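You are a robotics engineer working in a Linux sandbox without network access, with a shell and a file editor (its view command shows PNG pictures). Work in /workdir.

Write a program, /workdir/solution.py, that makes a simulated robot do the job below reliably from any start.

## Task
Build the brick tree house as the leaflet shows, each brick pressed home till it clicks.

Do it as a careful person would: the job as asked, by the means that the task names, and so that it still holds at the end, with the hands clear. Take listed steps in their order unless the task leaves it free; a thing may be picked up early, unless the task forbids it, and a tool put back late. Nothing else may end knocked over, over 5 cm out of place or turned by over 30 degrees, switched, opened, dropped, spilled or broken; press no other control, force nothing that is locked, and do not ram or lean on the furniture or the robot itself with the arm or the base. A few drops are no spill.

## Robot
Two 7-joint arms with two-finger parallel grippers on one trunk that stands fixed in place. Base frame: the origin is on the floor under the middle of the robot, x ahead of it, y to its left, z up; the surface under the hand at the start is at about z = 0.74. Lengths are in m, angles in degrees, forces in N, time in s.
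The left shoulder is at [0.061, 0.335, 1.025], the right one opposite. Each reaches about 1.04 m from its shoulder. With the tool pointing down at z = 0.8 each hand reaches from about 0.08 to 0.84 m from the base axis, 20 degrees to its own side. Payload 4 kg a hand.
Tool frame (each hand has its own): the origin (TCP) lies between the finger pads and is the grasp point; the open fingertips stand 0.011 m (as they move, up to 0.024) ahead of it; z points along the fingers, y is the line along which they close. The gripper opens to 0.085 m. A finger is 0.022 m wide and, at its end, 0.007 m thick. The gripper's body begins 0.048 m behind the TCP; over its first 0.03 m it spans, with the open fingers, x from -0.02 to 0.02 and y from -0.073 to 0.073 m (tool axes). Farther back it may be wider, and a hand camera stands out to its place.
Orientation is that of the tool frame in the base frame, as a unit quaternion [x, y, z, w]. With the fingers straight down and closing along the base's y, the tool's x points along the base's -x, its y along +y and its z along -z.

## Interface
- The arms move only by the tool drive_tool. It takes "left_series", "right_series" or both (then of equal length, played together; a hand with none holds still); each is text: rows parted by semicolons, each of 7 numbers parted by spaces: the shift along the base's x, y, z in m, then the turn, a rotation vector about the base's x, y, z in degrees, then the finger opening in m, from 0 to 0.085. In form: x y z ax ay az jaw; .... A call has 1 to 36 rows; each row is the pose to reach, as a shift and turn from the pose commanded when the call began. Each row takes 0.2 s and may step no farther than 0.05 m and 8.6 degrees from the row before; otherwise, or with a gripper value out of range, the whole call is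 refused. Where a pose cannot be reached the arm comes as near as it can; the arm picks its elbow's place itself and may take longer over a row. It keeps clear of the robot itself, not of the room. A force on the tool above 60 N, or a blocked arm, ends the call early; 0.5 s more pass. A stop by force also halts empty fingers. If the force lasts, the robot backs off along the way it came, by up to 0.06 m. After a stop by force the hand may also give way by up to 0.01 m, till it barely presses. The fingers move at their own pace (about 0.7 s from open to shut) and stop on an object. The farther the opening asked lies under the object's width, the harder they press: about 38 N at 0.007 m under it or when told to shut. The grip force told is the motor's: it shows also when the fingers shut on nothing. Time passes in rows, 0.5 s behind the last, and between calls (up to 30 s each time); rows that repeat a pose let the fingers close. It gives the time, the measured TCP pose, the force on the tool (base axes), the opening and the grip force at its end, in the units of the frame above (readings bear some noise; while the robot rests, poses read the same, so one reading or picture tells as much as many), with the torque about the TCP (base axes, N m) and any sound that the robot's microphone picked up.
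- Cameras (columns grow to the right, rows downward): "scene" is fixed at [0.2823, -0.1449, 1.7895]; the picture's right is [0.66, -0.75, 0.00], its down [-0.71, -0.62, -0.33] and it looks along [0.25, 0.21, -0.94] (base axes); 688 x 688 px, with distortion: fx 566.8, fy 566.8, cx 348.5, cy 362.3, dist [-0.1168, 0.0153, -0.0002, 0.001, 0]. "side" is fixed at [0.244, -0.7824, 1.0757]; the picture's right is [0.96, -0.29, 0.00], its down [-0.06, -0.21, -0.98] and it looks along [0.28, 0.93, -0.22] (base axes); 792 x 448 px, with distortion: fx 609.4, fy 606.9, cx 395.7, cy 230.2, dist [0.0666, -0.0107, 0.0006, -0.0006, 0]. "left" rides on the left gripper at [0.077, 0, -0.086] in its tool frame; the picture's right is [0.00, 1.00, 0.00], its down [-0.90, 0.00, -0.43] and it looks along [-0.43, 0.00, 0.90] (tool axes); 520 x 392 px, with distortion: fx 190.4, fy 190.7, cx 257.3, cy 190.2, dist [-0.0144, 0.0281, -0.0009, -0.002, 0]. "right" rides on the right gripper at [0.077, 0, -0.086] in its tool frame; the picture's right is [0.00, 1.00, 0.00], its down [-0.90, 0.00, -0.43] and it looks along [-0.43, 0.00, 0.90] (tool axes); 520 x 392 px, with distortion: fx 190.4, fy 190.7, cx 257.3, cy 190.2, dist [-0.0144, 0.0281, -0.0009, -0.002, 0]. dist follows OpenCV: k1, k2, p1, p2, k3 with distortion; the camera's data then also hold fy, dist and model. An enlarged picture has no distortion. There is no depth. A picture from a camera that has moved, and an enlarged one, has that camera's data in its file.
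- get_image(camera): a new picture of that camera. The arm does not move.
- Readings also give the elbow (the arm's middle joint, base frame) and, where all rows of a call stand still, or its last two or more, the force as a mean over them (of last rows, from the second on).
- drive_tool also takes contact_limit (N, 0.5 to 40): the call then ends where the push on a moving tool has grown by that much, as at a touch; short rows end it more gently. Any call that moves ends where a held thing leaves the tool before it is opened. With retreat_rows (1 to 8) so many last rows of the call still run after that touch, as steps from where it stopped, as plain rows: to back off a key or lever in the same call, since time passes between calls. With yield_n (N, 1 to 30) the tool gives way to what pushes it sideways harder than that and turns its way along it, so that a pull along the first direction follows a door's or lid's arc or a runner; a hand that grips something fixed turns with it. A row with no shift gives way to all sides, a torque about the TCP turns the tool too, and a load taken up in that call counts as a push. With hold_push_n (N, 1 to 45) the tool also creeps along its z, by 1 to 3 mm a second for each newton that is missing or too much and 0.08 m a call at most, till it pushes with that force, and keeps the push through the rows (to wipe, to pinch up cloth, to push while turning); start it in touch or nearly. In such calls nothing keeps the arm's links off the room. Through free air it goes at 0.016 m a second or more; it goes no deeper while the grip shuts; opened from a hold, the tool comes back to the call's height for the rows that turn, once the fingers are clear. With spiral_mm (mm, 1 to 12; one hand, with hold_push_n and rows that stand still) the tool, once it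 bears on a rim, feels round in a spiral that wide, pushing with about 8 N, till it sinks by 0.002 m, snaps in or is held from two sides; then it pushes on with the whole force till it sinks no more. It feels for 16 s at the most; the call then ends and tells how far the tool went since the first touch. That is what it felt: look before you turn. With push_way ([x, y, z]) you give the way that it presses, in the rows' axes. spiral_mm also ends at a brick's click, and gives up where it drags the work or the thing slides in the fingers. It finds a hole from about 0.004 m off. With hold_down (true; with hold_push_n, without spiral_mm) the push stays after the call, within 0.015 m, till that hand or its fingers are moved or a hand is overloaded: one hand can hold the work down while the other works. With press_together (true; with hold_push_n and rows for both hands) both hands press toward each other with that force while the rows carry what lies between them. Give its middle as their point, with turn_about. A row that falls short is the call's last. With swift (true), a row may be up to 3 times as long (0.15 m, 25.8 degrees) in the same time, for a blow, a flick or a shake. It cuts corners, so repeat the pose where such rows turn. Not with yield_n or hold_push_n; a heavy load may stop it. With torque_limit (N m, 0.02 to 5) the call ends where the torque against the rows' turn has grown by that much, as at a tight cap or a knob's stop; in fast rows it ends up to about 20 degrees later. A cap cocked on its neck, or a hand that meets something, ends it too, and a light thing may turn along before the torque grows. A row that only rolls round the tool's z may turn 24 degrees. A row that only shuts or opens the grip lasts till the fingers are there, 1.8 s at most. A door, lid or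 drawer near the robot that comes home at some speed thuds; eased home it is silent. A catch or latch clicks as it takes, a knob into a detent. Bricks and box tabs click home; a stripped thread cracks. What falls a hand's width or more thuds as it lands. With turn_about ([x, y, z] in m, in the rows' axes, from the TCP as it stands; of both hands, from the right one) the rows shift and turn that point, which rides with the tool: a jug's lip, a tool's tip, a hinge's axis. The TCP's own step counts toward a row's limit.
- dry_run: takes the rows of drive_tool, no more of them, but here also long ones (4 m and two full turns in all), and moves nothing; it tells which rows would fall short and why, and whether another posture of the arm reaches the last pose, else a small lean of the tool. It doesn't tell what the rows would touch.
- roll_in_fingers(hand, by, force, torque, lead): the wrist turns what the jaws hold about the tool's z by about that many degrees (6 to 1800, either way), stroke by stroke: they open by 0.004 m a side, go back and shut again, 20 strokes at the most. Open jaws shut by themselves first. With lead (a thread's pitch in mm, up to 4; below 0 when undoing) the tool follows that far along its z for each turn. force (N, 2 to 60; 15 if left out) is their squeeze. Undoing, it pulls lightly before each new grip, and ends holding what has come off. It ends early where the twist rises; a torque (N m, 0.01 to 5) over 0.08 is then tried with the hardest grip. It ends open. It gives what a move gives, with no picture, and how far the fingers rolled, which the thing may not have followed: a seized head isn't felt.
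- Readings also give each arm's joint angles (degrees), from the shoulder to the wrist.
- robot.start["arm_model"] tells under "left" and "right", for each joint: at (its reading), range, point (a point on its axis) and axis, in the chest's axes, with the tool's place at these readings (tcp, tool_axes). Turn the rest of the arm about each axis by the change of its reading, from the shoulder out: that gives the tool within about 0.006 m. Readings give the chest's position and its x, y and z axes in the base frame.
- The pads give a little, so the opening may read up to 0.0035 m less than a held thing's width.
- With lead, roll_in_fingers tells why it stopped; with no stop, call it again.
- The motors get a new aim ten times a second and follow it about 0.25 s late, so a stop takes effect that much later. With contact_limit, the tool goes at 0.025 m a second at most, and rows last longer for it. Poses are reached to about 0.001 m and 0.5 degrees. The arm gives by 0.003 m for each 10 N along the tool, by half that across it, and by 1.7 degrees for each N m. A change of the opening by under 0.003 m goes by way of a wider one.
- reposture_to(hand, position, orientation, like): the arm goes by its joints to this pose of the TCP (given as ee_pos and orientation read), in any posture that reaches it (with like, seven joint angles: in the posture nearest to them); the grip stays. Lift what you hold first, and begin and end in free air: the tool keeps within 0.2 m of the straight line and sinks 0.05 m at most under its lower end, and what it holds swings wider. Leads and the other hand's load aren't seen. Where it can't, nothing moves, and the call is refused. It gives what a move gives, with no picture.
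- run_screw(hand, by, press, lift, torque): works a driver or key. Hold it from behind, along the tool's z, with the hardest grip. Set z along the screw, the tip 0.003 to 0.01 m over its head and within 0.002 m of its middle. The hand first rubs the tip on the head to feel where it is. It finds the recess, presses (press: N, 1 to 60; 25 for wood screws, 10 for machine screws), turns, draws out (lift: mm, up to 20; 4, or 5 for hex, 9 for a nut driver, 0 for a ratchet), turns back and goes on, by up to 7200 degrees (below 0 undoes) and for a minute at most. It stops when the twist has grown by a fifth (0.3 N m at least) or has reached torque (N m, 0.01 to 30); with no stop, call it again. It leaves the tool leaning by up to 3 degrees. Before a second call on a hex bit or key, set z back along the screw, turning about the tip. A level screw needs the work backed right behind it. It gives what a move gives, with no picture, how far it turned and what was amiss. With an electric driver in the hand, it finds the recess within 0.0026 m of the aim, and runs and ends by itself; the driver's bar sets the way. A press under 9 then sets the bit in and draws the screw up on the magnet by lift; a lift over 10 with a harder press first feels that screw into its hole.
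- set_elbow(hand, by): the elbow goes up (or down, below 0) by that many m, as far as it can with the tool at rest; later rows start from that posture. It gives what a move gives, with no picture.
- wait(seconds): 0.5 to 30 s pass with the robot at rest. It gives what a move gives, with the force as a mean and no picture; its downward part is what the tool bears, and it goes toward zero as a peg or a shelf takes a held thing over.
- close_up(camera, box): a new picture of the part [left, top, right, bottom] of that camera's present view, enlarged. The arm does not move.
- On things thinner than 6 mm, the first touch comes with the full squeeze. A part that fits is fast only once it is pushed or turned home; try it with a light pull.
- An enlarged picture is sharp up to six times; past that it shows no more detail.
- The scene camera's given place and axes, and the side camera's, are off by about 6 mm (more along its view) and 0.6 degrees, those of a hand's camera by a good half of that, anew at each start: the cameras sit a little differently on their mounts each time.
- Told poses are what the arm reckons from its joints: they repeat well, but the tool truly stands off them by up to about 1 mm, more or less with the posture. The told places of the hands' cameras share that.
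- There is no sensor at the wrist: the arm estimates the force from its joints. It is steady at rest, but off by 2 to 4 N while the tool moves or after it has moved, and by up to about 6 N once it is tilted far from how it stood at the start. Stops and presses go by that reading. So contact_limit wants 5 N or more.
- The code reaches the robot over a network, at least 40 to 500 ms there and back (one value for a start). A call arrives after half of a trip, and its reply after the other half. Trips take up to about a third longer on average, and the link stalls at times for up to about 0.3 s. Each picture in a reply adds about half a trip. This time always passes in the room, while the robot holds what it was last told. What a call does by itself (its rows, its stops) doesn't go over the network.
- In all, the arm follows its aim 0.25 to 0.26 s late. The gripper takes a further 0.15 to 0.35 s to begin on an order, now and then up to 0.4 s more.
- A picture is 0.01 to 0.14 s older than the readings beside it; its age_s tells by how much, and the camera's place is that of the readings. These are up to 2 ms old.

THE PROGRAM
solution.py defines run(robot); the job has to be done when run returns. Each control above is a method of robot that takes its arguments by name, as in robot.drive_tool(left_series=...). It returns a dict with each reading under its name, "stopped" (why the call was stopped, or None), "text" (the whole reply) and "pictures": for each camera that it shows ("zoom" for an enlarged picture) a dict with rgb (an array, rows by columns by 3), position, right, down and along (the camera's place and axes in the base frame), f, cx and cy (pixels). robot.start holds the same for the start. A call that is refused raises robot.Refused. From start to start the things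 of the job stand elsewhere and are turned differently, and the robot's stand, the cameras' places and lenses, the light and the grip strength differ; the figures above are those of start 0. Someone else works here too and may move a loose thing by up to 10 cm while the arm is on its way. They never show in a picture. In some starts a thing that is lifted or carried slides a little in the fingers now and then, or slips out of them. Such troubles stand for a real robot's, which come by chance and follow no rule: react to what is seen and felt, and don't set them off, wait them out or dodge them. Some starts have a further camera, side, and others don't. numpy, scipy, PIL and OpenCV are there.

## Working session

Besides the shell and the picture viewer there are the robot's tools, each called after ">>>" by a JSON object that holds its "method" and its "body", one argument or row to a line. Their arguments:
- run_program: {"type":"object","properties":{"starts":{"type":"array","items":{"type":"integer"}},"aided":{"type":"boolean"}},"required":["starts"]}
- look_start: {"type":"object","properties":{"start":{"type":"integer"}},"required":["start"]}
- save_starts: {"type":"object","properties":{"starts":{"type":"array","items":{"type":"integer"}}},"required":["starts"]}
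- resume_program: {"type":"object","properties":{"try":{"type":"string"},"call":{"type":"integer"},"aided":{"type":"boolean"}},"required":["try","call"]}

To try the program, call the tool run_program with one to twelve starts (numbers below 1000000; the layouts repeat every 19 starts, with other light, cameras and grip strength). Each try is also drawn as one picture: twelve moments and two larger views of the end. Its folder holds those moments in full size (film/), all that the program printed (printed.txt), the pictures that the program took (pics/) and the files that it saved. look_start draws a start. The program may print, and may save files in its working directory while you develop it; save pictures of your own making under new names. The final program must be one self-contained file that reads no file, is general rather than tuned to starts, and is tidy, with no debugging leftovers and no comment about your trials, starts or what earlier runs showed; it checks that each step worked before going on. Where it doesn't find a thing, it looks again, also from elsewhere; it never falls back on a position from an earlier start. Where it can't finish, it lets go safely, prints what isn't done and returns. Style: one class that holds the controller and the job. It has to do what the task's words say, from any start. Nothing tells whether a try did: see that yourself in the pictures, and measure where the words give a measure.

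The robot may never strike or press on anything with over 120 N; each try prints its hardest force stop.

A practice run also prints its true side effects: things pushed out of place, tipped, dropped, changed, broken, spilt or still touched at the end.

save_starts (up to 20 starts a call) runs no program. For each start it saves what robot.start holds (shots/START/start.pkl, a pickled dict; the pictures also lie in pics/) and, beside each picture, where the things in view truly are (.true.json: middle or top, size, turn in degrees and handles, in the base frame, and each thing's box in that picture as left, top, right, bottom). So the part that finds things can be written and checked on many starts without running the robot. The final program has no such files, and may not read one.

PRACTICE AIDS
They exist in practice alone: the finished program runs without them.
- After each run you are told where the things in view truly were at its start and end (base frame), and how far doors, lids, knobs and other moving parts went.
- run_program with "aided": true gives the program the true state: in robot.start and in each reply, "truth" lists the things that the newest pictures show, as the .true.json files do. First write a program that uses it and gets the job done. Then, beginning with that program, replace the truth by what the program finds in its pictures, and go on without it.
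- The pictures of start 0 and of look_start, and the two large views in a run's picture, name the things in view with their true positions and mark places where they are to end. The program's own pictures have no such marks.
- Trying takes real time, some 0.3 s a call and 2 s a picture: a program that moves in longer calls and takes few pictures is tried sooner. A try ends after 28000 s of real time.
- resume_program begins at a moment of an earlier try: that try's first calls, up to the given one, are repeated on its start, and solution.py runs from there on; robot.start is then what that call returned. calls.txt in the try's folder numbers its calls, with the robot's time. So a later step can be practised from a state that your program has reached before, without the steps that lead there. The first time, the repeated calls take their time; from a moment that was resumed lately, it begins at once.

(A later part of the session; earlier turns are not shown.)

```bash
cd /workdir/w; cat p3_find.py p4_arm.py
```

```text
# ---------------------------------------------------------------- finding loose parts

TABLE, BOARD = 0.740, 0.751
BOARD_HALF = np.array([0.175, 0.450])

# colour: ranges of hue, of saturation and of brightness beside the table's; the later ones are for glare
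COLOURS = {
    "red": [((-25, 9), (0.22, 1.0), (0.15, 9))],
    "brown": [((9, 31), (0.16, 0.78), (0.03, 0.62)), ((5, 26), (0.12, 0.33), (0.5, 0.85)),
              ((-45, 21), (0.05, 0.18), (0.3, 1.0))],
    "orange": [((11, 29), (0.50, 1.0), (0.62, 9)), ((11, 29), (0.78, 1.0), (0.35, 9)),
               ((6, 22), (0.22, 0.5), (0.95, 9))],
    "yellow": [((30, 52), (0.52, 1.0), (0.35, 9)), ((26, 45), (0.32, 0.52), (0.85, 9))],
    "light green": [((66, 92), (0.22, 1.0), (0.20, 9))],
    "green": [((104, 160), (0.12, 1.0), (0.08, 9))],
    "blue": [((205, 250), (0.12, 1.0), (0.10, 9))],
}
COARSE = (0.002, 0.002, 0.0015, 0.001, 0.0007, 0.0005, 0.0003, 0.0003)
FINE = (0.001, 0.0007, 0.0005, 0.0003, 0.0002, 0.0002)


def paint(view, points, grow=0.0):
    """The mask of the outline round some points, grown by so many m."""
    mask = np.zeros(view.size[::-1], np.uint8)
    hull = cv2.convexHull((project(view, points).clip(-4000, 4000) * 16).astype(np.int32))
    cv2.fillConvexPoly(mask, hull, 1, shift=4)
    if grow:
        width = max(1, round(2 * abs(grow) * pixels_per_metre(view, np.mean(points, 0))))
        cv2.polylines(mask, [hull], True, int(grow > 0), width, shift=4)
    return mask > 0


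def balanced(view):
    """Hue, saturation and brightness, measured against the pale table top in the picture."""
    rgb = cv2.GaussianBlur(view.rgb, (0, 0), 0.8) + 1
    sample = rgb[::4, ::4][~view.hidden[::4, ::4]]
    ground = np.median(sample[sample.sum(1) >= np.percentile(sample.sum(1), 60)], 0)
    share = sample / ground
    pale = sample[(share.min(1) > 0.75 * share.max(1)) & (share.max(1) > 0.55) & (sample.max(1) < 250)]
    ground = np.median(pale, 0) if len(pale) > 100 else ground
    hsv = cv2.cvtColor((rgb / ground * (1, 0.97, 0.88)).astype(np.float32), cv2.COLOR_RGB2HSV)
    hsv[..., 0] = (hsv[..., 0] + 60) % 360 - 60
    return hsv


def colour_mask(hsv, colour):
    return np.any([((hsv >= np.array(ranges)[:, 0]) & (hsv <= np.array(ranges)[:, 1])).all(-1)
                   for ranges in COLOURS[colour]], 0)


def find_board(views):
    """The pose of the building board, which is a little yellower than the table round it."""
    cell = 0.002
    axes = np.arange(0.30, 1.05, cell), np.arange(-0.65, 0.90, cell)
    grid = np.stack(np.meshgrid(*axes, [BOARD], indexing="ij"), -1)[:, :, 0]
    steps = np.zeros((2,) + grid.shape[:2], np.float32)
    for view in views:
        rgb = cv2.GaussianBlur(view.rgb, (0, 0), 1) + 4
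        pale = (rgb.min(2) > 0.55 * rgb.max(2)) & (rgb.mean(2) > 70) & ~view.hidden
        tint = np.where(pale, np.log(rgb[..., :2].mean(2) / rgb[..., 2]), np.nan).astype(np.float32)
        tint = cv2.remap(tint, project(view, grid).astype(np.float32), None, cv2.INTER_LINEAR, borderValue=np.nan)
        for axis in (0, 1):
            step = sum(np.roll(tint, -k, axis) - np.roll(tint, k, axis) for k in (1, 2, 3)) / 3
            steps[axis] += np.where(np.abs(step) < 0.25, step.clip(-0.1, 0.1), 0)
    found = []
    for yaw in np.arange(-12, 12.1, 0.5):
        turn = pose((0, 0, BOARD), (0, 0, yaw))
        cells = (apply(turn, grid)[..., :2] - grid[0, 0, :2]) / cell
        middle, strength = np.zeros(3), 0.0
        for axis, half in enumerate(np.round(BOARD_HALF / cell).astype(int)):
            step = cv2.remap(steps[axis], cells[..., ::-1].astype(np.float32), None, cv2.INTER_LINEAR).sum(1 - axis)
            gain = 2 * step[:-2 * half] - step[2 * half:]
            middle[axis], strength = axes[axis][gain.argmax()] + BOARD_HALF[axis], strength + gain.max()
        found.append((strength, turn @ pose(middle)))
    return max(found, key=lambda entry: entry[0])


@lru_cache(None)
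def resting_turns(kind):
    """The ways a part may lie, in families: upright, upside down, on a side or end, propped on an edge."""
    solid = shape(kind)
    step = min(11.25, 0.25 / solid.half[0])

    def spun(tip, span, coarser=1.0):
        return [pose(turn=(0, 0, yaw)) @ pose(turn=tip) for yaw in np.arange(0, span, step * coarser)]

    families = [spun((0, 0, 0), solid.period)]
    if kind == "base plate":
        return families
    families.append(spun((0, 142 if solid.sloped else 180, 0), solid.period))
    if solid.height == BRICK:
        tips = [(90, 0, 0)] + [(0, -90, 0)] * (solid.period != 90) + [(-90, 0, 0)] * solid.sloped
        families += [spun(tip, 360) for tip in tips]
    lean = min(22, 0.55 / solid.half[0])
    families.append([pose(turn=lean * np.array([np.cos(way), np.sin(way), 0])) @ turn
                     for way in np.radians(np.arange(0, 360, 45)) for turn in spun((0, 0, 0), solid.period, 1.4)])
    return families


def area_of(view, parts, grow=0.003):
    """The mask of the outlines of some parts."""
    return np.any([np.zeros_like(view.hidden)]
                  + [paint(view, apply(part.pose, shape(part.kind).outline), grow) for part in parts], 0)


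def evidence_for(view, colour, covered):
    """1 where a picture has a colour, -1 where it has not and 0 where other things cover it."""
    mask = cv2.morphologyEx((view.masks[colour] & ~covered).astype(np.uint8), cv2.MORPH_OPEN, np.ones((2, 2)))
    mask = cv2.morphologyEx(mask, cv2.MORPH_CLOSE, np.ones((7, 7)))
    others = np.any([mask for name, mask in view.masks.items() if name != colour], 0)
    return np.where(mask, 1, np.where(covered | others, 0, -1)).astype(np.float32)


def outline_guesses(view, kind, evidence, pixel):
    """For each way of lying, the poses whose outlines best cover a patch of colour near a pixel."""
    solid = shape(kind)
    shrink = min(1.0, 700 / pixels_per_metre(view, unproject(view, pixel, BOARD)))
    border = round(2.4 * solid.half[0] * 700) + 12
    small = cv2.resize(evidence, None, fx=shrink, fy=shrink, interpolation=cv2.INTER_AREA)
    small = cv2.copyMakeBorder(small, *[2 * border] * 4, cv2.BORDER_CONSTANT, value=0)
    middle = np.round(pixel.clip(0, view.size - 1) * shrink).astype(int) + 2 * border
    window = small[middle[1] - border:middle[1] + border + 1, middle[0] - border:middle[0] + border + 1]
    guesses = []
    for family in resting_turns(kind):
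        ranked = []
        for turn in family:
            points = apply(turn, solid.outline - solid.centre)
            height = BOARD - 0.003 - points[:, 2].min()
            outline = (project(view, points + unproject(view, pixel, height)) - pixel) * shrink
            half = min(int(np.abs(outline).max()) + 5, border)
            inside, around = np.zeros((2, 2 * half + 1, 2 * half + 1), np.uint8)
            hull = cv2.convexHull(((outline + half) * 16).astype(np.int32))
            cv2.polylines(around, [hull], True, 1, 7, shift=4)
            cv2.fillConvexPoly(inside, hull, 1, shift=4)
            template = np.where(inside, 1, -1.0 * around).astype(np.float32)
            _, value, _, at = cv2.minMaxLoc(cv2.matchTemplate(window, template, cv2.TM_CCORR))
            spot = (middle - border + at + half + 0.5 - 2 * border) / shrink - 0.5
            ranked.append((value / np.abs(template).sum(),
                           shifted(turn, unproject(view, spot, height) - apply(turn, solid.centre))))
        ranked.sort(key=lambda entry: -entry[0])
        guesses += ranked[:2 + len(family) // 15]
    return [(value, kind, frame) for value, frame in guesses]


def solids_of(parts):
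    return [(shape(part.kind).planes, part.pose, 0.0003) for part in parts]


def share_seen(view, kind, frame, blockers):
    """How much of a part's upper outline lies open to the camera."""
    points = apply(frame, shape(kind).outline)
    points = points[points[:, 2] >= min(points[:, 2].min() + 0.003, points[:, 2].max())]
    seen = in_picture(view, project(view, points))
    seen[seen] = ~view.hidden[tuple(project(view, points[seen]).astype(int).T[::-1])]
    for planes, place, shrink in blockers:
        seen &= ~behind_solid(apply(inverse(place), view.camera[:3, 3]), apply(inverse(place), points), planes, shrink)
    return float(seen.mean())


def share_coloured(view, part):
    """How much of a part's outline is filled with its colour."""
    solid = shape(part.kind)
    inside = paint(view, apply(part.pose, solid.outline))
    return view.masks[solid.colour][inside].sum() / max(inside.sum(), 1)


def sighting(view, kind, frame, blockers, search=0.003, play=(8, 8, 8)):
    """Fit a loose part from a rough pose. Its merit is 0 where it can't be that part."""
    solid = shape(kind)
    found = fit(view, [(kind, np.eye(4))], frame, (0.008, 0.008, 0.008, *play), COARSE, blockers, search)
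    outline = apply(found.pose, solid.outline)
    inside = paint(view, outline)
    around = paint(view, outline, 0.005) & ~inside
    shown = {colour: mask[inside].sum() for colour, mask in view.masks.items()}
    spill = view.masks[solid.colour][around & ~view.model].sum() / max(around.sum(), 1)
    possible = (TABLE - 0.014 < outline[:, 2].min() < BOARD + 0.16
                and shown[solid.colour] > max(0.25 * (inside & ~view.hidden).sum(), 0.7 * max(shown.values())))
    usual = 1.0 if found.pose[2, 2] > 0.8 else 0.93
    return SimpleNamespace(kind=kind, pose=found.pose, merit=found.score * (1 - 0.7 * spill) * possible * usual,
                           seen=share_seen(view, kind, found.pose, blockers), mask=inside)


def polished(view, part, blockers):
    """A weak fit may have caught the wrong edges: tip it every way and fit again while that helps."""
    for _ in range(6):
        if part.merit > 0.66 or part.seen < 0.9 or part.kind == "base plate":
            break
        middle = pose(shape(part.kind).centre)
        best = max((sighting(view, part.kind, part.pose @ middle @ pose(turn=turn) @ inverse(middle), blockers)
                    for turn in 14 * np.r_[np.eye(3), -np.eye(3)]), key=lambda other: other.merit)
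        if best.merit < part.merit + 0.02:
            break
        part = best
    return part


def levelled(view, part, blockers):
    """A tilt is hard to tell from straight above: take a part to lie flat unless that fits far worse."""
    middle = pose(shape(part.kind).centre)
    frame = part.pose @ middle
    upward = np.abs(frame[2, :3]).argmax() == np.arange(3)
    axis = frame[:3, :3] @ (upward * np.sign(frame[2, :3]))
    frame[:3, :3] = pose(turn=turn_between(axis, UP))[:3, :3] @ frame[:3, :3]
    flat = sighting(view, part.kind, frame @ inverse(middle), blockers, play=np.where(upward, 8, 0.02))
    if flat.merit < 0.74 * part.merit:
        return part
    flat.merit = max(flat.merit, part.merit)
    return flat


def recognise(view, known):
    """The loose parts in a picture other than the known ones, and all patches of colour."""
    found, patches = [], []
    covered = view.hidden | area_of(view, [part for part in known if part.kind != "base plate"])
    covered |= area_of(view, known) & view.masks["green"]
    for colour in COLOURS:
        tried = np.zeros_like(covered)
        for _ in range(16):
            evidence = evidence_for(view, colour, covered)
            _, labels, stats, middles = cv2.connectedComponentsWithStats(((evidence > 0) & ~tried).astype(np.uint8))
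            if len(stats) < 2 or stats[1:, cv2.CC_STAT_AREA].max() < 100:
                break
            largest = 1 + stats[1:, cv2.CC_STAT_AREA].argmax()
            patch, place = labels == largest, unproject(view, middles[largest], BOARD)
            area = patch.sum() / pixels_per_metre(view, place) ** 2
            patches.append(SimpleNamespace(colour=colour, area=area, place=place))
            guesses = [guess for kind in KINDS if KINDS[kind][0] == colour
                       and 0.15 < area / (4 * shape(kind).half[:2].prod()) < 6
                       and length(place - view.camera[:3, 3]) < 0.8
                       for guess in outline_guesses(view, kind, evidence, middles[largest])]
            least = max([0.25] + [value - 0.2 for value, _, _ in guesses])
            blockers = solids_of(known + found)
            parts = [sighting(view, kind, frame, blockers) for value, kind, frame in guesses if value > least]
            parts = sorted((part for part in parts if part.merit > 0.2), key=lambda part: -part.merit)
            parts = [polished(view, part, blockers) for part in parts[:2 if parts and parts[0].merit < 0.66 else 1]]
            parts = [part for part in parts if part.merit > 0.3 and (part.mask & patch & ~covered).sum() > 80]
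            if parts:
                best = max(parts, key=lambda part: part.merit)
                found.append(levelled(view, best, blockers))
                covered |= cv2.dilate((best.mask | found[-1].mask).astype(np.uint8), np.ones((5, 5))) > 0
            else:
                tried |= patch
    return found, patches


def fallen_onto(view, kind, plate, steps):
    """The best sighting of a part on the model's studs, where only edges other than the model's give it away."""
    solid, model = shape(kind), [placed(other, plate @ place) for other, place in assembly(steps)]
    blockers, guesses = solids_of(model), []
    coloured = cv2.blur(view.masks[solid.colour].astype(np.float32), (15, 15)) > 0.4
    known = seen_edges(view, assembly(steps), plate, body_only=True)
    known = KDTree(project(view, apply(plate, np.concatenate(
        [known.points + along * known.tangents for along in (-0.0007, 0, 0.0007)]))))

    def novelty(edges, frame):
        return float(np.mean(known.query(project(view, apply(frame, edges.points)))[0] > 2.5))

    for stud, family in product(apply(plate, open_studs(steps)), resting_turns(kind)[:-1]):
        pixel, ranked = project(view, stud + solid.half[2] * UP), []
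        for turn in family * bool(in_picture(view, pixel, 30) and coloured[int(pixel[1]), int(pixel[0])]):
            frame = shifted(turn, stud - apply(turn, solid.centre) * (1, 1, 0) - (lowest(kind, turn) - 0.003) * UP)
            edges = seen_edges(view, [(kind, np.eye(4))], frame, body_only=True)
            if len(edges.points) > 20:
                value, frame = best_shift(view, edges, frame, 0.009)
                ranked.append((value * min(novelty(edges, frame), 0.8), frame))
        guesses += sorted(ranked, key=lambda guess: -guess[0])[:2]
    found = [sighting(view, kind, frame, blockers) for _, frame in sorted(guesses, key=lambda guess: -guess[0])[:100]]
    found = [part for part in found if part.merit > 0.3 and part.seen > 0.8 and not sunk_into(part, model)
             and novelty(seen_edges(view, [(kind, np.eye(4))], part.pose, body_only=True), part.pose) > 0.6]
    return max(found, key=lambda part: part.merit, default=None)


def sunk_into(part, others):
    """Whether a part reaches deep into any of some others, which can't be."""
    solid = shape(part.kind)
    core = apply(part.pose, solid.centre + np.concatenate([share * (solid.body - solid.centre) for share in (0.2, 0.6)]))
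    return any(gap(shape(other.kind).box[None], other.pose, core) < -0.002 for other in others)


def lies_flat(part):
    return np.abs(part.pose[2, :3]).max() > np.cos(np.radians(1.5))


def over(point, part, margin):
    """Whether a point stands within a margin of a part, as seen from above."""
    return bool(np.linalg.norm((skin_of([part]) - point)[:, :2], axis=1).min() < margin)


def same_place(a, b):
    return (abs(lowest(a.kind, a.pose) - lowest(b.kind, b.pose)) < 0.018
            and (over(centre_of(a), b, 0.008) or over(centre_of(b), a, 0.008)))


# ---------------------------------------------------------------- the arms and their room

SIDES = {"left": 1, "right": -1}
SHOULDER = np.array([0.061, 0.335, 1.025])
UPPER_ARM, FOREARM, WRIST_TO_TCP = 0.421, 0.314, 0.310
STRETCH, ELBOW_OUT = 0.722, 15
DOWN = np.diag([1.0, -1.0, -1.0])
WIDE = 0.085
REST_JOINTS = [-79, 15, -60, 103, 13, 70, 115]  # either arm at its rest, with the elbow up and a little out


def shoulder(hand):
    return SHOULDER * (1, SIDES[hand], 1)


def range_of(hand, points):
    """How far points are from a shoulder, as seen from above."""
    return np.linalg.norm((points - shoulder(hand))[..., :2], axis=-1)


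def wrist_of(tool):
    return tool[:3, 3] - WRIST_TO_TCP * tool[:3, 2]


def tool_pose(place, yaw, lean=(0, 0, 0)):
    """The tool pointing down with its x axis (the camera's side) toward yaw, then tipped by lean."""
    return pose(place, lean) @ pose(turn=(0, 0, yaw)) @ pose(turn=DOWN)


def posture(hand, tool, elbow=None):
    """How the arm stands at a tool pose, with the elbow where it is told or else up and a little out.

    The yaw is counted on from the forearm's heading, so that turning from one yaw to
    another never runs through the wrist's end stop.
    """
    wrist = wrist_of(tool)
    stretch = length(wrist - shoulder(hand))
    if elbow is None:
        way = unit(wrist - shoulder(hand))
        along = min((UPPER_ARM ** 2 - FOREARM ** 2 + stretch ** 2) / (2 * stretch), UPPER_ARM)
        up = Rotation.from_rotvec(-SIDES[hand] * ELBOW_OUT * way, degrees=True).apply(unit(UP - way[2] * way))
        elbow = shoulder(hand) + along * way + np.sqrt(UPPER_ARM ** 2 - along ** 2) * up
    lean = turn_between(-UP, tool[:3, 2])
    forearm, side = apply(pose(turn=-lean), [wrist - elbow, tool[:3, 0]])
    heading = np.degrees(np.arctan2(forearm[1], forearm[0]))
    twist = wrapped(np.degrees(np.arctan2(side[1], side[0])) - heading)
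    stoop = np.cross(unit(wrist - elbow), tool[:3, 2]) @ unit(np.cross(UP, wrist - shoulder(hand)))
    return SimpleNamespace(stretch=stretch, bend=angle_between(wrist - elbow, tool[:3, 2]), stoop=stoop,
                           twist=twist, yaw=heading + twist, lean=lean)


def strain(hand, tool):
    """How near to its limits the arm stands at a tool pose: 0 is easy, inf is out of reach.

    The hand must stoop from the forearm's line: a straight wrist would have to spin round.
    """
    if not 0.33 < length(wrist_of(tool) - shoulder(hand)) < STRETCH:
        return np.inf
    arm = posture(hand, tool)
    if arm.stoop < 0.33 or arm.bend > 108 or abs(arm.twist) > 150:
        return np.inf
    return (abs(arm.twist) / 180) ** 2 + np.maximum(0, (20 * (arm.stretch - 0.69), (arm.bend - 95) / 20, 0.55 - arm.stoop)).sum()


def rest_pose(hand):
    return tool_pose((0.36, 0.50 * SIDES[hand], 1.02), -100 * SIDES[hand])


def drawn_in(hand, tool):
    """The pose itself, or where that is too far, the nearest one at its height."""
    way = wrist_of(tool) - shoulder(hand)
    excess = length(way[:2]) - np.sqrt(max(STRETCH ** 2 - way[2] ** 2, 0))
    return shifted(tool, -max(excess, 0) * unit(way * (1, 1, 0)))


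def path_through(hand, poses, step, elbow=None):
    """Tool poses at most a step apart, from the first of some poses through the others."""
    arms = [posture(hand, tool, None if index else elbow) for index, tool in enumerate(poses)]
    states = [np.r_[tool[:3, 3], arm.yaw, arm.lean] for tool, arm in zip(poses, arms)]
    path = []
    for start, end in zip(states, states[1:]):
        way = end - start
        count = int(np.ceil(max(length(way[:3]) / step, (abs(way[3]) + length(way[4:])) / 8, 1)))
        path += [tool_pose(state[:3], state[3], state[4:]) for state in np.linspace(start, end, count + 1)[1:]]
    return path


def stances(hand, point, yaw):
    """Tool poses at a point: first upright and near a yaw, then leaning ever more toward the shoulder."""
    outward = unit((point - shoulder(hand)) * (1, 1, 0))
    choices = sorted(product(range(0, 51, 10), range(-180, 180, 20)), key=lambda pair: 4 * pair[0] + abs(pair[1]))
    return (tool_pose(point, yaw + turn, lean * np.cross(outward, UP)) for lean, turn in choices)


@lru_cache(None)
def hand_corners(opening):
    return np.concatenate([box_corners(*box) for box in hand_boxes(opening)])


def on_tips(stance):
    """The tool, turned as at a stance, with the lowest part of its shut fingertips at that point."""
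    corners = apply(stance, hand_corners(0))
    return shifted(stance, stance[:3, 3] - corners[corners[:, 2] < corners[:, 2].min() + 0.001].mean(0))


def gap(boxes, frame, points):
    """The least distance, up to 0.03, from boxes that ride on a frame to some points; below 0 inside."""
    points = apply(inverse(frame), points)
    points = points[((points > boxes[:, 0].min(0) - 0.03) & (points < boxes[:, 1].max(0) + 0.03)).all(1)]
    return float(np.maximum(boxes[:, None, 0] - points, points - boxes[:, None, 1]).max(2).min(initial=0.03))


def inside_board(board, points):
    """How far points are within the board's rim, as seen from above."""
    return (BOARD_HALF - np.abs(apply(inverse(board), points)[..., :2])).min(-1)


def ground_under(board, points):
    return np.where(inside_board(board, points) > -0.004, BOARD, TABLE)


def intrusion(board, points):
    """How deep points reach to where other things stand: the leaflet behind the board, low things beside it."""
    x, y, z = apply(inverse(board), points).T
    behind = x - BOARD_HALF[0] - 0.45 * (z + BOARD - TABLE)
    beside = np.minimum(np.abs(y) - BOARD_HALF[1] - 0.015, 0.065 - z)
    return max(0.0, behind.max(), beside.max())


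@lru_cache(None)
def grips(kind):
    """The ways to hold a part: the tool's pose in the part's frame, the width held and a cost."""
    solid, found = shape(kind), []
    for axis, sign, angle in product(range(3), (1, -1), np.arange(0, 360, 7.5)):
        width = round(solid.box[1, axis] - solid.box[0, axis], 4)
        across = sign * np.eye(3)[axis]
        ahead = Rotation.from_rotvec(angle * across, degrees=True).apply(np.eye(3)[axis - 1])
        axes = np.c_[np.cross(across, ahead), across, ahead]
        middle = solid.box.mean(0) if axis == 2 else solid.centre
        if solid.sloped:
            middle = middle + [(0, 0, -0.005), (0, 0, 0), (-0.008, 0, 0)][axis]
        awkward = axis == 2 or axis == 0 and solid.period != 90
        for back, shift in product((0, 0.001, 0.002, 0.003, 0.0045, 0.006), (0, -0.02, 0.02, -0.04, 0.04)):
            if (width < 0.07 and abs(shift) <= (solid.half[0] - 0.012) * (axis > 0)
                    and (solid.height == BRICK or back < 0.0011 + 0.011 * abs(axes[2, 0]))):
                tool = pose(middle + (shift, 0, 0) + (0.0026 - back - fingertip(width)) * ahead, axes)
                found.append(SimpleNamespace(tool=tool, width=width, cost=100 * back + 30 * abs(shift) + awkward,
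                                             seats=not awkward and not shift and ahead[2] < -0.96))
    return found


def restings(kind):
    """How a part can be set down: the turn that rests it, and the regrasps it then still needs.

    Slopes and plates, which can't stand on an end, are set on an edge from which they tip upright.
    """
    solid = shape(kind)
    tips = (-72, 72) if solid.height == PLATE else (-90, 53 if solid.sloped else 90)
    found = [(pose(), 0)] + [(pose(turn=(0, tip, 0)), 1) for tip in tips]
    if solid.height == BRICK:
        found += [(pose(turn=(sign * 90, 0, 0)), 1 + (solid.half[0] > 0.035)) for sign in (1, -1)]
    return found


def cheapest(options, complete):
    """The best plan from options (cost, ...), where complete(...) gives a plan with a further cost, or None."""
    best = None
    for cost, *option in sorted(options, key=lambda entry: entry[0]):
        if best and cost > best.cost:
            break
        plan = complete(*option)
        if plan:
            plan.cost += cost
            best = plan if not best or plan.cost < best.cost else best
    return best
```

```bash
cd /workdir/w; cat trace.py; echo ------; cat e_drop2.py; echo ------; cat e15.py; echo -----; cat sum.sh; cat v3.py; cat chk.py; ls ../runs 2>/dev/null | tail -20; ls ..
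```

```text
# ======== development only
import pickle, time, os
np.set_printoptions(precision=1, suppress=True, linewidth=200)
LOG = []; T0 = time.time(); B = TreeHouseBuilder; CALLS = [0]; TRUTH = {}
VERBOSE = open('trace.txt', 'w')
def say(s, *a):
    print('%5.0f c%-4d' % (s.readings['clock'], CALLS[0]), *a, file=VERBOSE, flush=True)
def mm(v): return np.asarray(v) * 1000
def brief(p):
    if p is None: return 'None'
    return '%s@%s tilt%.0f yaw%.0f m%.2f' % (p.kind, np.round(mm(centre_of(p))).astype(int), angle_between(p.pose[:3, 2], UP), np.degrees(np.arctan2(p.pose[1, 0], p.pose[0, 0])), getattr(p, 'merit', 0))
def wrap(name, before=None, after=None):
    f = getattr(B, name)
    def g(s, *a, **k):
        c = before(s, *a, **k) if before else None
        t = time.process_time()
        try: r = f(s, *a, **k)
        except Exception as e:
            if not getattr(e, 'said', 0): say(s, '!!', name, repr(e)); e.said = 1
            raise
        if after: after(s, r, c, *a, **k)
        return r
    setattr(B, name, g)
class Spy:
    def __init__(s, r): s.r = r; s.start = r.start; s.Refused = r.Refused; s.last = dict(text='')
    def __getattr__(s, n):
        def call(**k):
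            CALLS[0] += 1; s.last = getattr(s.r, n)(**k); return s.last
        return call
def snap(s): return dict(board=s.board, plate=s.plate and s.plate.pose.copy(), built=s.built, loose=[(p.kind, p.pose.copy()) for p in s.loose], held=s.held and dict(vars(s.held)), offsets=dict(s.offset))
def _pic(s, r, c, point, span):
    rep = s.robot.last; pic = dict(rep['pictures']['zoom']); pic['rgb'] = cv2.imencode('.png', pic['rgb'])[1]
    LOG.append(dict(hand=s.hand, pic=pic, tool=s.tool(s.hand), jaw=round(s.readings[s.hand + '_grip_width'], 3), offset=s.offset[s.hand], truth=rep.get('truth'), call=CALLS[0], tag=STACK[-1] if STACK else '', **snap(s)))
    say(s, '  pic', len(LOG) - 1, LOG[-1]['tag'], s.hand, np.round(mm(point)), round(span, 2))
wrap('picture', after=_pic)
STACK = []
def tagged(name):
    f = getattr(B, name)
    def g(s, *a, **k):
        STACK.append(name)
        try: return f(s, *a, **k)
        finally: STACK.pop()
    setattr(B, name, g)
for n in ('survey', 'take_stock', 'inspect', 'calibrate', 'find_plate', 'search_model', 'align', 'engage', 'proud', 'tamp', 'press', 'take', 'set_down', 'drag', 'release'): tagged(n)
def _drive(s, r, c, path, **k):
    R = s.readings; h = s.hand; e = s.tool(h); tag = STACK[-1] if STACK else ''
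    extra = [l for l in R['text'].split('\n') if 'reach' in l or 'heard' in l or 'felt' in l]
    d, a = apart(e, path[-1]); s.peak = max(getattr(s, 'peak', 0), R[h + '_force'][2])
    if tag in ('press', 'engage', 'drag', 'tamp') or r or extra or d > 0.002 or a > 1:
        say(s, '   drive', tag, h, 'to', mm(path[-1][:3, 3]), 'err', mm((e - path[-1])[:3, 3]), '%.1fdeg' % a, 'F', R[h + '_force'], 'T', R[h + '_wrist_torque'], 'w', R[h + '_grip_width'], 'J', np.round(R[h + '_joint angles']).astype(int).tolist() if a > 3 else '', (r or '')[:110], [x[:120] for x in extra if 'stopped' not in x])
wrap('drive', after=_drive)
wrap('free_hand', before=lambda s: say(s, '  FREE', s.held and s.held.kind, s.readings[s.hand + '_grip_width'], mm(s.tool(s.hand)[:3, 3]), s.readings['stopped'], s.readings.get('heard')))
wrap('absorb', after=lambda s, r, c, v: say(s, '   fresh:', '; '.join(brief(p) for p in r), '| missing', len(s.missing())))
wrap('survey', after=lambda s, r, c: say(s, 'board', mm(s.board[:3, 3]), turn_of(s.board), 'plate', brief(s.plate), 'missing', s.missing()))
wrap('calibrate', after=lambda s, r, c, h: say(s, 'offset', h, mm(s.offset[h])))
wrap('find_plate', after=lambda s, r, c: say(s, 'plate', brief(s.plate)))
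wrap('fit_plate', after=lambda s, r, c, v, fr, *a, **k: say(s, '   plate fit %.2f rim %.2f n %d' % (r.score, r.rim, r.support), 'moved', mm((r.pose - fr)[:3, 3]), turn_of(r.pose @ inverse(fr))))
wrap('fit_held', before=lambda s, v: s.held.tool.copy(), after=lambda s, r, c, v: say(s, '   held scores ' + ' '.join('%.2f' % f.score for f in FITS[-6:]), 'moved(tool axes)', mm(apply(inverse(s.held.tool), shape(r.kind).centre) - apply(inverse(c), shape(r.kind).centre)), turn_of(inverse(s.held.tool) @ c)))
wrap('take', before=lambda s, p: say(s, 'TAKE', brief(p.part), p.hand, 'lean %.0f' % angle_between((p.part.pose @ p.grip.tool)[:3, 2], -UP), 'gripcost %.1f cost %.1f open %.3f' % (p.grip.cost, p.cost, p.opening), 'PUT ' + brief(placed(p.part.kind, p.put.pose)) if p.put else 'SEAT %d' % s.built))
wrap('drag', before=lambda s, p, sh: say(s, 'DRAG', brief(p), mm(sh)))
wrap('press', before=lambda s, seat, *x: (setattr(s, 'peak', 0), setattr(s, 'c0', s.joints), say(s, '  press seat', mm(seat[:3, 3]))), after=lambda s, r, c, seat, *x: say(s, '  PRESSED', s.built, 'sunk %s' % r, 'F %.0f' % s.peak, 'grip', s.readings[s.hand + '_gripper_force'], 'clicked' if s.joints > s.c0 else '!! NO CLICK' if s.built < 15 else 'silent'))
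def _gauge(s, r, c):
    if r:
        st = apply(s.plate.pose, studs_under(s.built)); g = (apply(inverse(r.way), st) - st).mean(0) * (1, 1, 0); t = s.tool(s.hand)
        say(s, '   GAUGE', STACK[-1] if STACK else '', s.built, 'off(tool xy) %.2f %.2f' % tuple(mm(g @ t[:3, :2])), 'beside %.2f above %.2f %.2f' % (mm(r.beside), mm(r.above.min()), mm(r.above.max())), 'turn', turn_of(inverse(r.way)) @ t[:3, :3])
    else: say(s, '   !! GAUGE none')
wrap('gauge', after=_gauge)
wrap('proud', after=lambda s, r, c: say(s, '  PROUD', s.built, '!! None' if r is None else '%.2f' % mm(r), 'scores', ['%.2f' % f.score for f in FITS[-2:]], 'clicks', s.joints, 'real %.0f cpu %.0f' % (time.time() - T0, time.process_time())))
wrap('unwind', before=lambda s: say(s, '  !! UNWIND' if s.board is not None else 'unwind', s.robot.last['text'][:200], s.readings[s.hand + '_joint angles']))
wrap('pry', before=lambda s, p: say(s, '  !! PRY'), after=lambda s, r, c, p: say(s, '  !! pried', s.readings[s.hand + '_force'], s.readings['stopped'], s.readings.get('heard')))
wrap('settle', before=lambda s: say(s, '  !! SETTLE in place') if s.held is None and 'inspect' == LOG[-1]['tag'] else 0)
wrap('tamp', before=lambda s, k: say(s, '  !! TAMP' if s.built < 15 else 'final tamp', k))
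FITS = []; _fit = fit
def fit(*a, **k):
    FITS[:] = FITS[-7:] + [_fit(*a, **k)]; return FITS[-1]
def run(robot):
    b = B(Spy(robot))
    import threading, faulthandler
    faulthandler.dump_traceback_later(LIMIT, exit=True, file=VERBOSE)
    try: b.run()
    finally:
        pickle.dump(LOG, open('log.pkl', 'wb')); print('real %.0f cpu %.0f sim %.0f pics %d calls %d' % (time.time() - T0, time.process_time(), b.readings['clock'], len(LOG), CALLS[0]))
MAX_TROUBLES = 4; LIMIT = 3000
_fo = fallen_onto
def fallen_onto(*a):
    t = time.process_time(); r = _fo(*a); print('        FALLEN', a[1], brief(r), '%.0fs' % (time.process_time() - t), file=VERBOSE, flush=True); return r

_note = B.note
def note(s, r):
    _note(s, r)
    if 'pop' in r.get('heard', '') or s.built == 15 and 'click' in r.get('heard', ''): say(s, '  !! HEARD', r['heard'], STACK[-1:], s.joints)
B.note = note
------

# ======== experiment: let each part slip once just over its place
RNG = np.random.default_rng(int(abs(time.time()) % 1e6)); DROPPED = set(); _al = B.align
def _align(s):
    seat = _al(s)
    if s.built not in DROPPED:
        DROPPED.add(s.built); off = RNG.uniform(-1, 1, 2) * RNG.choice([0.0005, 0.0015, 0.003]); h = RNG.uniform(0.008, 0.025)
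        s.move(shifted(seat, (*off, 0.028))); s.move(shifted(seat, (*off, h)))
        say(s, '!! DROP', s.built, s.held.kind, mm(off), mm(h)); held, s.held = s.held, None
        s.set_jaw(held.width + 0.008); s.set_jaw(held.width - 0.009)
        s.drive(s.path_to(shifted(seat, (*off, 0.004)), step=0.005), contact_limit=8)
        s.held = held; s.drive([s.aim[s.hand]])
    return seat
B.align = _align
MAX_TROUBLES = 6; LIMIT = 6000
------

def run(robot):
    R = robot.start
    b = B.__new__(B); b.robot = Spy(robot); b.readings = R; b.hand = 'left'; b.held = None; b.joints = 0; b.built = 1
    b.aim = {'left': b.tool('left')}; b.jaw = {'left': R['left_grip_width'] - 0.009}
    def truth(tag):
        r = robot.get_image(camera='left')
        t = [x for x in (r['truth']['things'] if isinstance(r['truth'], dict) else r['truth']) if 'base plate' in x['name'] or ('brown' in x['name'] and abs(x['centre'][1] - 0.232) < 0.03)]
        print(tag, 'tcp', mm(b.tool('left')[:3, 3]), 'F', b.readings['left_force'], 'T', b.readings['left_wrist_torque'], b.readings.get('heard'), b.readings['stopped'], [(x['name'][:7], mm(x['centre']).tolist(), x.get('tilt')) for x in t])
    truth('start'); tool = b.aim['left']
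    for angle in (5, 10, 15, 20):
        b.drive(b.path_to(tool @ pose((0, 0, 0.022)) @ pose(turn=(angle, 0, 0)) @ pose((0, 0, -0.022)))); truth(angle)
    for k in range(3):
        b.drive(b.path_to(shifted(b.aim['left'], 0.01 * UP))); truth('up')
-----
#!/bin/bash
# sum.sh RUN: notable events of all starts of a run
for d in /workdir/runs/$1_start*; do echo "== $(basename $d)"; grep -h '!!\|DRAG\|PUT\|stopped in\|felt' $d/trace.txt | sed 's/ T \[[^]]*\]//; s/gripcost//; s/RuntimeError//' | cut -c1-${2:-170}; 
python3 - $d <<'P'
import re,sys
t=open(sys.argv[1]+'/trace.txt').read()
print('   engage tries',''.join(str(len(re.findall(r'GAUGE engage %d '%i,t))) for i in range(15)),'F',' '.join(re.findall(r'PRESSED \d+ sunk \S+ F (\d+)',t)),'grip',set(re.findall(r'grip (\d+)\.\d',t)))
f=[(float(a),float(b)) for a,b in re.findall(r'plate fit (\S+) rim (\S+)',t)]; h=[max(map(float,x.split())) for x in re.findall(r'held scores ([\d. ]+) moved',t)]
if f and h: print('   min plate',sorted(min(x) for x in f)[:4],'min held',sorted(h)[:3],'proud',' '.join(re.findall(r'PROUD \d+ (\S+)',t)))
P
done
# v3.py run idx...: pictures with the fitted held part and model drawn in
from v1 import *
L=pickle.load(open('../runs/%s/log.pkl'%sys.argv[1],'rb')); ims=[]
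for i in map(int,sys.argv[2:]):
    l=L[i]; v=view_of(l); n=L[min(i+1,len(L)-1)]
    items=[]; bl=[]
    if l['held']:
        h=l['held']; f=fit(v,[(h['kind'],np.eye(4))],l['tool']@inverse(h['tool']),(0.005,0.002,0.005,1,8,1),COARSE+FINE[-2:],(),0.003)
        items.append(([(h['kind'],np.eye(4))],f.pose)); bl=solids_of([placed(h['kind'],f.pose)])
    if l['plate'] is not None:
        b=l['built']+(l['tag']=='proud')
        p=fit(v,assembly(b),l['plate'],(0.004,0.004,0.003,0.3,0.3,3),COARSE+FINE[-2:],bl,0.004); items.append((assembly(b),p.pose,bl))
    im=draw(g,v,items,k=1.5); cv2.putText(im,'%d %s'%(i,l['tag']),(5,20),0,0.7,(0,0,255),2); ims.append(im)
while len(ims)%2: ims.append(ims[0]*0)
cv2.imwrite('m1.png',np.vstack([np.hstack(ims[i:i+2]) for i in range(0,len(ims),2)]))
"""chk.py: paste-free check is not possible, so look for the true end state in the run folder."""
import glob,sys
for d in sorted(glob.glob('/workdir/runs/%s_start*'%sys.argv[1])): print(d, open(d+'/printed.txt').read().strip().replace('\n',' | '))
031_start925739
032_start813991
033_start581882
034_start109982
034_start125265
034_start156379
034_start255045
034_start264063
034_start311851
034_start364655
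034_start413337
034_start517705
034_start749859
034_start813522
034_start872138
035_start749859
036_start109982
036_start125265
036_start749859
036_start872138
pics
runs
shots
solution.py
start0
w
```

```bash
cd /workdir/runs/034_start749859; grep -n '!!' trace.txt | head; awk 'NR>=1' trace.txt | grep -n 'TAKE\|FREE\|!!\|PRESSED' | head -30
```

```text
90:  185 c117  !! drive RuntimeError('the brown 2x2 is not between the fingers')
133:  237 c146  !! find_plate RuntimeError('the base plate is not in sight')
142:  266 c164     !! GAUGE none
564:  811 c585  !! END joints 15
45:  113 c63   TAKE brown 2x2@[560 224 761] tilt0 yaw32 m0.78 left lean 0 gripcost 0.0 cost 0.6 open 0.048 PUT brown 2x2@[614 365 761] tilt0 yaw40 m0.60
64:  148 c86   TAKE brown 2x2@[652 561 761] tilt0 yaw88 m0.82 left lean 0 gripcost 0.0 cost 0.1 open 0.048 SEAT 0
79:  166 c100    PRESSED 0 sunk True F 12 grip 25.6 clicked
85:  173 c108  TAKE brown 2x2@[547 307 761] tilt0 yaw47 m0.83 left lean 0 gripcost 0.0 cost 0.2 open 0.048 SEAT 1
90:  185 c117  !! drive RuntimeError('the brown 2x2 is not between the fingers')
91:  185 c117    FREE brown 2x2 0.0223 [705.6 232.4 808. ] stopped in row 6 (left hand): the force on the tool changed by as much as was asked; the commanded pose now lies on the row's line, as far along as the tool got None
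96:  197 c125  TAKE brown 2x2@[704 232 771] tilt0 yaw8 m0.71 left lean 7 gripcost 0.2 cost 1.8 open 0.048 SEAT 1
133:  237 c146  !! find_plate RuntimeError('the base plate is not in sight')
134:  237 c146    FREE brown 2x2 0.0316 [ 739.8  339.  1054.9] None None
138:  251 c155  TAKE brown 2x2@[695 345 772] tilt0 yaw100 m0.73 left lean 8 gripcost 0.0 cost 1.1 open 0.048 SEAT 1
142:  266 c164     !! GAUGE none
166:  287 c177    PRESSED 1 sunk True F 10 grip 25.4 clicked
172:  295 c185  TAKE brown 2x2@[614 366 761] tilt0 yaw40 m0.79 left lean 0 gripcost 0.0 cost 0.3 open 0.048 SEAT 2
188:  315 c200    PRESSED 2 sunk True F 16 grip 24.8 clicked
194:  323 c208  TAKE brown 2x2@[557 648 761] tilt0 yaw5 m0.88 left lean 0 gripcost 0.0 cost 0.3 open 0.048 SEAT 3
216:  350 c226    PRESSED 3 sunk True F 15 grip 25.1 clicked
222:  359 c234  TAKE orange 2x8@[627 102 754] tilt0 yaw87 m0.71 left lean 0 gripcost 0.0 cost 0.3 open 0.048 SEAT 4
240:  385 c251    PRESSED 4 sunk True F 26 grip 26.1 clicked
246:  393 c259  TAKE red 2x4@[508   5 761] tilt0 yaw132 m0.82 left lean 0 gripcost 0.0 cost 0.2 open 0.048 SEAT 5
264:  416 c276    PRESSED 5 sunk True F 24 grip 26.0 clicked
271:  424 c284  TAKE brown 2x2@[785  58 761] tilt0 yaw83 m0.71 left lean 15 gripcost 0.1 cost 1.7 open 0.048 SEAT 6
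299:  451 c305    PRESSED 6 sunk True F 14 grip 25.9 clicked
305:  458 c313  TAKE yellow 2x2@[717 454 761] tilt0 yaw78 m0.81 left lean 0 gripcost 0.0 cost 0.2 open 0.048 SEAT 7
320:  476 c327    PRESSED 7 sunk True F 13 grip 25.9 clicked
327:  486 c336  TAKE red 2x2@[488 134 761] tilt0 yaw35 m0.85 left lean 0 gripcost 0.0 cost 0.2 open 0.048 SEAT 8
344:  508 c352    PRESSED 8 sunk True F 20 grip 25.2 clicked
350:  516 c360  TAKE brown 2x2@[455 305 755] tilt23 yaw56 m0.77 left lean 1 gripcost 0.0 cost 1.4 open 0.048 PUT brown 2x2@[614 385 761] tilt0 yaw100 m0.60
353:  535 c373  TAKE brown 2x2@[614 384 761] tilt0 yaw100 m0.79 left lean 0 gripcost 0.0 cost 0.2 open 0.048 SEAT 9
369:  556 c388    PRESSED 9 sunk True F 14 grip 27.9 clicked
375:  563 c396  TAKE blue slope@[571 467 761] tilt0 yaw-158 m0.87 left lean 0 gripcost 0.0 cost 0.2 open 0.048 SEAT 10
```

```bash
cd /workdir/runs/034_start749859; sed -n 84,168p trace.txt | cut -c1-220 | grep -v 'plate fit'
```

```text
  173 c108     fresh: brown 2x2@[547 307 761] tilt0 yaw47 m0.83 | missing 0
  173 c108  TAKE brown 2x2@[547 307 761] tilt0 yaw47 m0.83 left lean 0 gripcost 0.0 cost 0.2 open 0.048 SEAT 1
  183 c116    pic 22 align left [714. 234. 784.] 0.12
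  183 c116     held scores 0.80 0.80 0.79 0.80 0.46 0.79 moved(tool axes) [ 1.   0.3 -1.8] [ 0.4 -0.3 -0.3]
  183 c116     GAUGE align 1 off(tool xy) 1.37 -0.52 beside 1.50 above 31.23 31.42 turn [ 0.5 -0.2 -0.1]
  185 c117  !! drive RuntimeError('the brown 2x2 is not between the fingers')
  185 c117    FREE brown 2x2 0.0223 [705.6 232.4 808. ] stopped in row 6 (left hand): the force on the tool changed by as much as was asked; the commanded pose now lies on the row's line, as far along as the tool got Non
  191 c122    pic 23 take_stock left [706. 232. 751.] 0.32
  191 c122     fresh: brown 2x2@[613 366 761] tilt0 yaw40 m0.76; brown 2x2@[704 232 771] tilt0 yaw8 m0.65 | missing 0
  197 c125    pic 24 inspect left [704. 232. 771.] 0.13
  197 c125     fresh: brown 2x2@[704 232 771] tilt0 yaw8 m0.71 | missing 0
  197 c125  TAKE brown 2x2@[704 232 771] tilt0 yaw8 m0.71 left lean 7 gripcost 0.2 cost 1.8 open 0.048 SEAT 1
  207 c133    pic 25 align left [696. 231. 785.] 0.12
  207 c133     held scores 0.75 0.75 0.75 0.75 0.54 0.44 moved(tool axes) [-0.1 -0.5  0.1] [-0.1  1.7 -0.1]
  207 c133     GAUGE align 1 off(tool xy) 3.09 11.87 beside 12.24 above 30.29 30.87 turn [-0.4  1.7 -0. ]
  210 c136    pic 26 find_plate left [661. 213. 755.] 0.3
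  218 c139    pic 27 find_plate left [731. 230. 751.] 0.42
  226 c142    pic 28 find_plate left [754. 346. 751.] 0.3
  237 c146    pic 29 find_plate left [827. 358. 751.] 0.42
  237 c146  !! find_plate RuntimeError('the base plate is not in sight')
  237 c146    FREE brown 2x2 0.0316 [ 739.8  339.  1054.9] None None
  246 c150     drive set_down left to [697.7 346.2 783. ] err [-0.  -0.1 10.3] 0.4deg F [-0.6, 1.1, 1.4] T [-0.21, -0.23, 0.27] w 0.0316 J  stopped in row 7 (left hand): the force on the tool changed by as much as was as
  251 c155    pic 30 inspect left [694. 346. 761.] 0.13
  251 c155     fresh: brown 2x2@[695 345 772] tilt0 yaw100 m0.73 | missing 0
  251 c155  TAKE brown 2x2@[695 345 772] tilt0 yaw100 m0.73 left lean 8 gripcost 0.0 cost 1.1 open 0.048 SEAT 1
  266 c164    pic 31 align left [700. 219. 782.] 0.12
  266 c164     held scores 0.32 0.86 0.86 0.54 0.41 0.86 moved(tool axes) [-0.3 -0.8  6.1] [-0.2 -2.  -0.2]
  266 c164     !! GAUGE none
  268 c167    pic 32 find_plate left [661. 213. 755.] 0.3
  268 c167  plate base plate@[664 272 755] tilt0 yaw40 m0.60
  278 c171    pic 33 align left [708. 308. 788.] 0.12
  278 c171     held scores 0.78 0.78 0.77 0.79 0.49 0.78 moved(tool axes) [ 1.   0.7 -1.3] [ 0.5 -0.   0.1]
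  278 c171     GAUGE align 1 off(tool xy) -0.80 -1.36 beside 1.61 above 29.88 30.27 turn [ 1.   0.4 -0.1]
  281 c172     drive engage left to [707.  304.7 802.1] err [-0.3  0.2  0. ] 0.3deg F [-0.6, 0.4, 0.8] T [0.04, -0.2, 0.16] w 0.0316 J   []
  283 c173     drive engage left to [704.8 303.5 795.3] err [-0.3  0.2  1.7] 0.3deg F [-0.9, 1.2, 3.6] T [-0.15, -0.09, 0.21] w 0.0316 J   []
  283 c174    pic 34 engage left [710. 308. 761.] 0.12
  283 c174     held scores 0.71 0.71 0.70 0.71 0.40 0.70 moved(tool axes) [-0.2  0.4  0.5] [-0.   0.3  0. ]
  283 c174     GAUGE engage 1 off(tool xy) -0.09 -0.02 beside 0.15 above 3.10 3.22 turn [-0.   0.4  0.2]
  283 c174    press seat [705.5 303.5 793.7]
  285 c175     drive press left to [704.  303.5 790.9] err [0.4 0.2 5.8] 0.3deg F [-1.7, 1.7, 8.3] T [-0.2, -0.1, 0.17] w 0.0316 J   []
  286 c176     drive press left to [703.1 303.6 786.9] err [ 1.1 -0.1  6.8] 0.6deg F [-1.5, 1.9, 9.5] T [-0.3, -0.19, 0.29] w 0.0316 J   ['heard: click']
  287 c177     drive press left to [705.5 303.5 791.7] err [-0.7  0.   2. ] 0.3deg F [-2.2, 1.6, 2.9] T [-0.21, -0.29, 0.3] w 0.0316 J   []
  287 c177    PRESSED 1 sunk True F 10 grip 25.4 clicked
  291 c182    pic 35 proud left [703. 302. 768.] 0.15
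```

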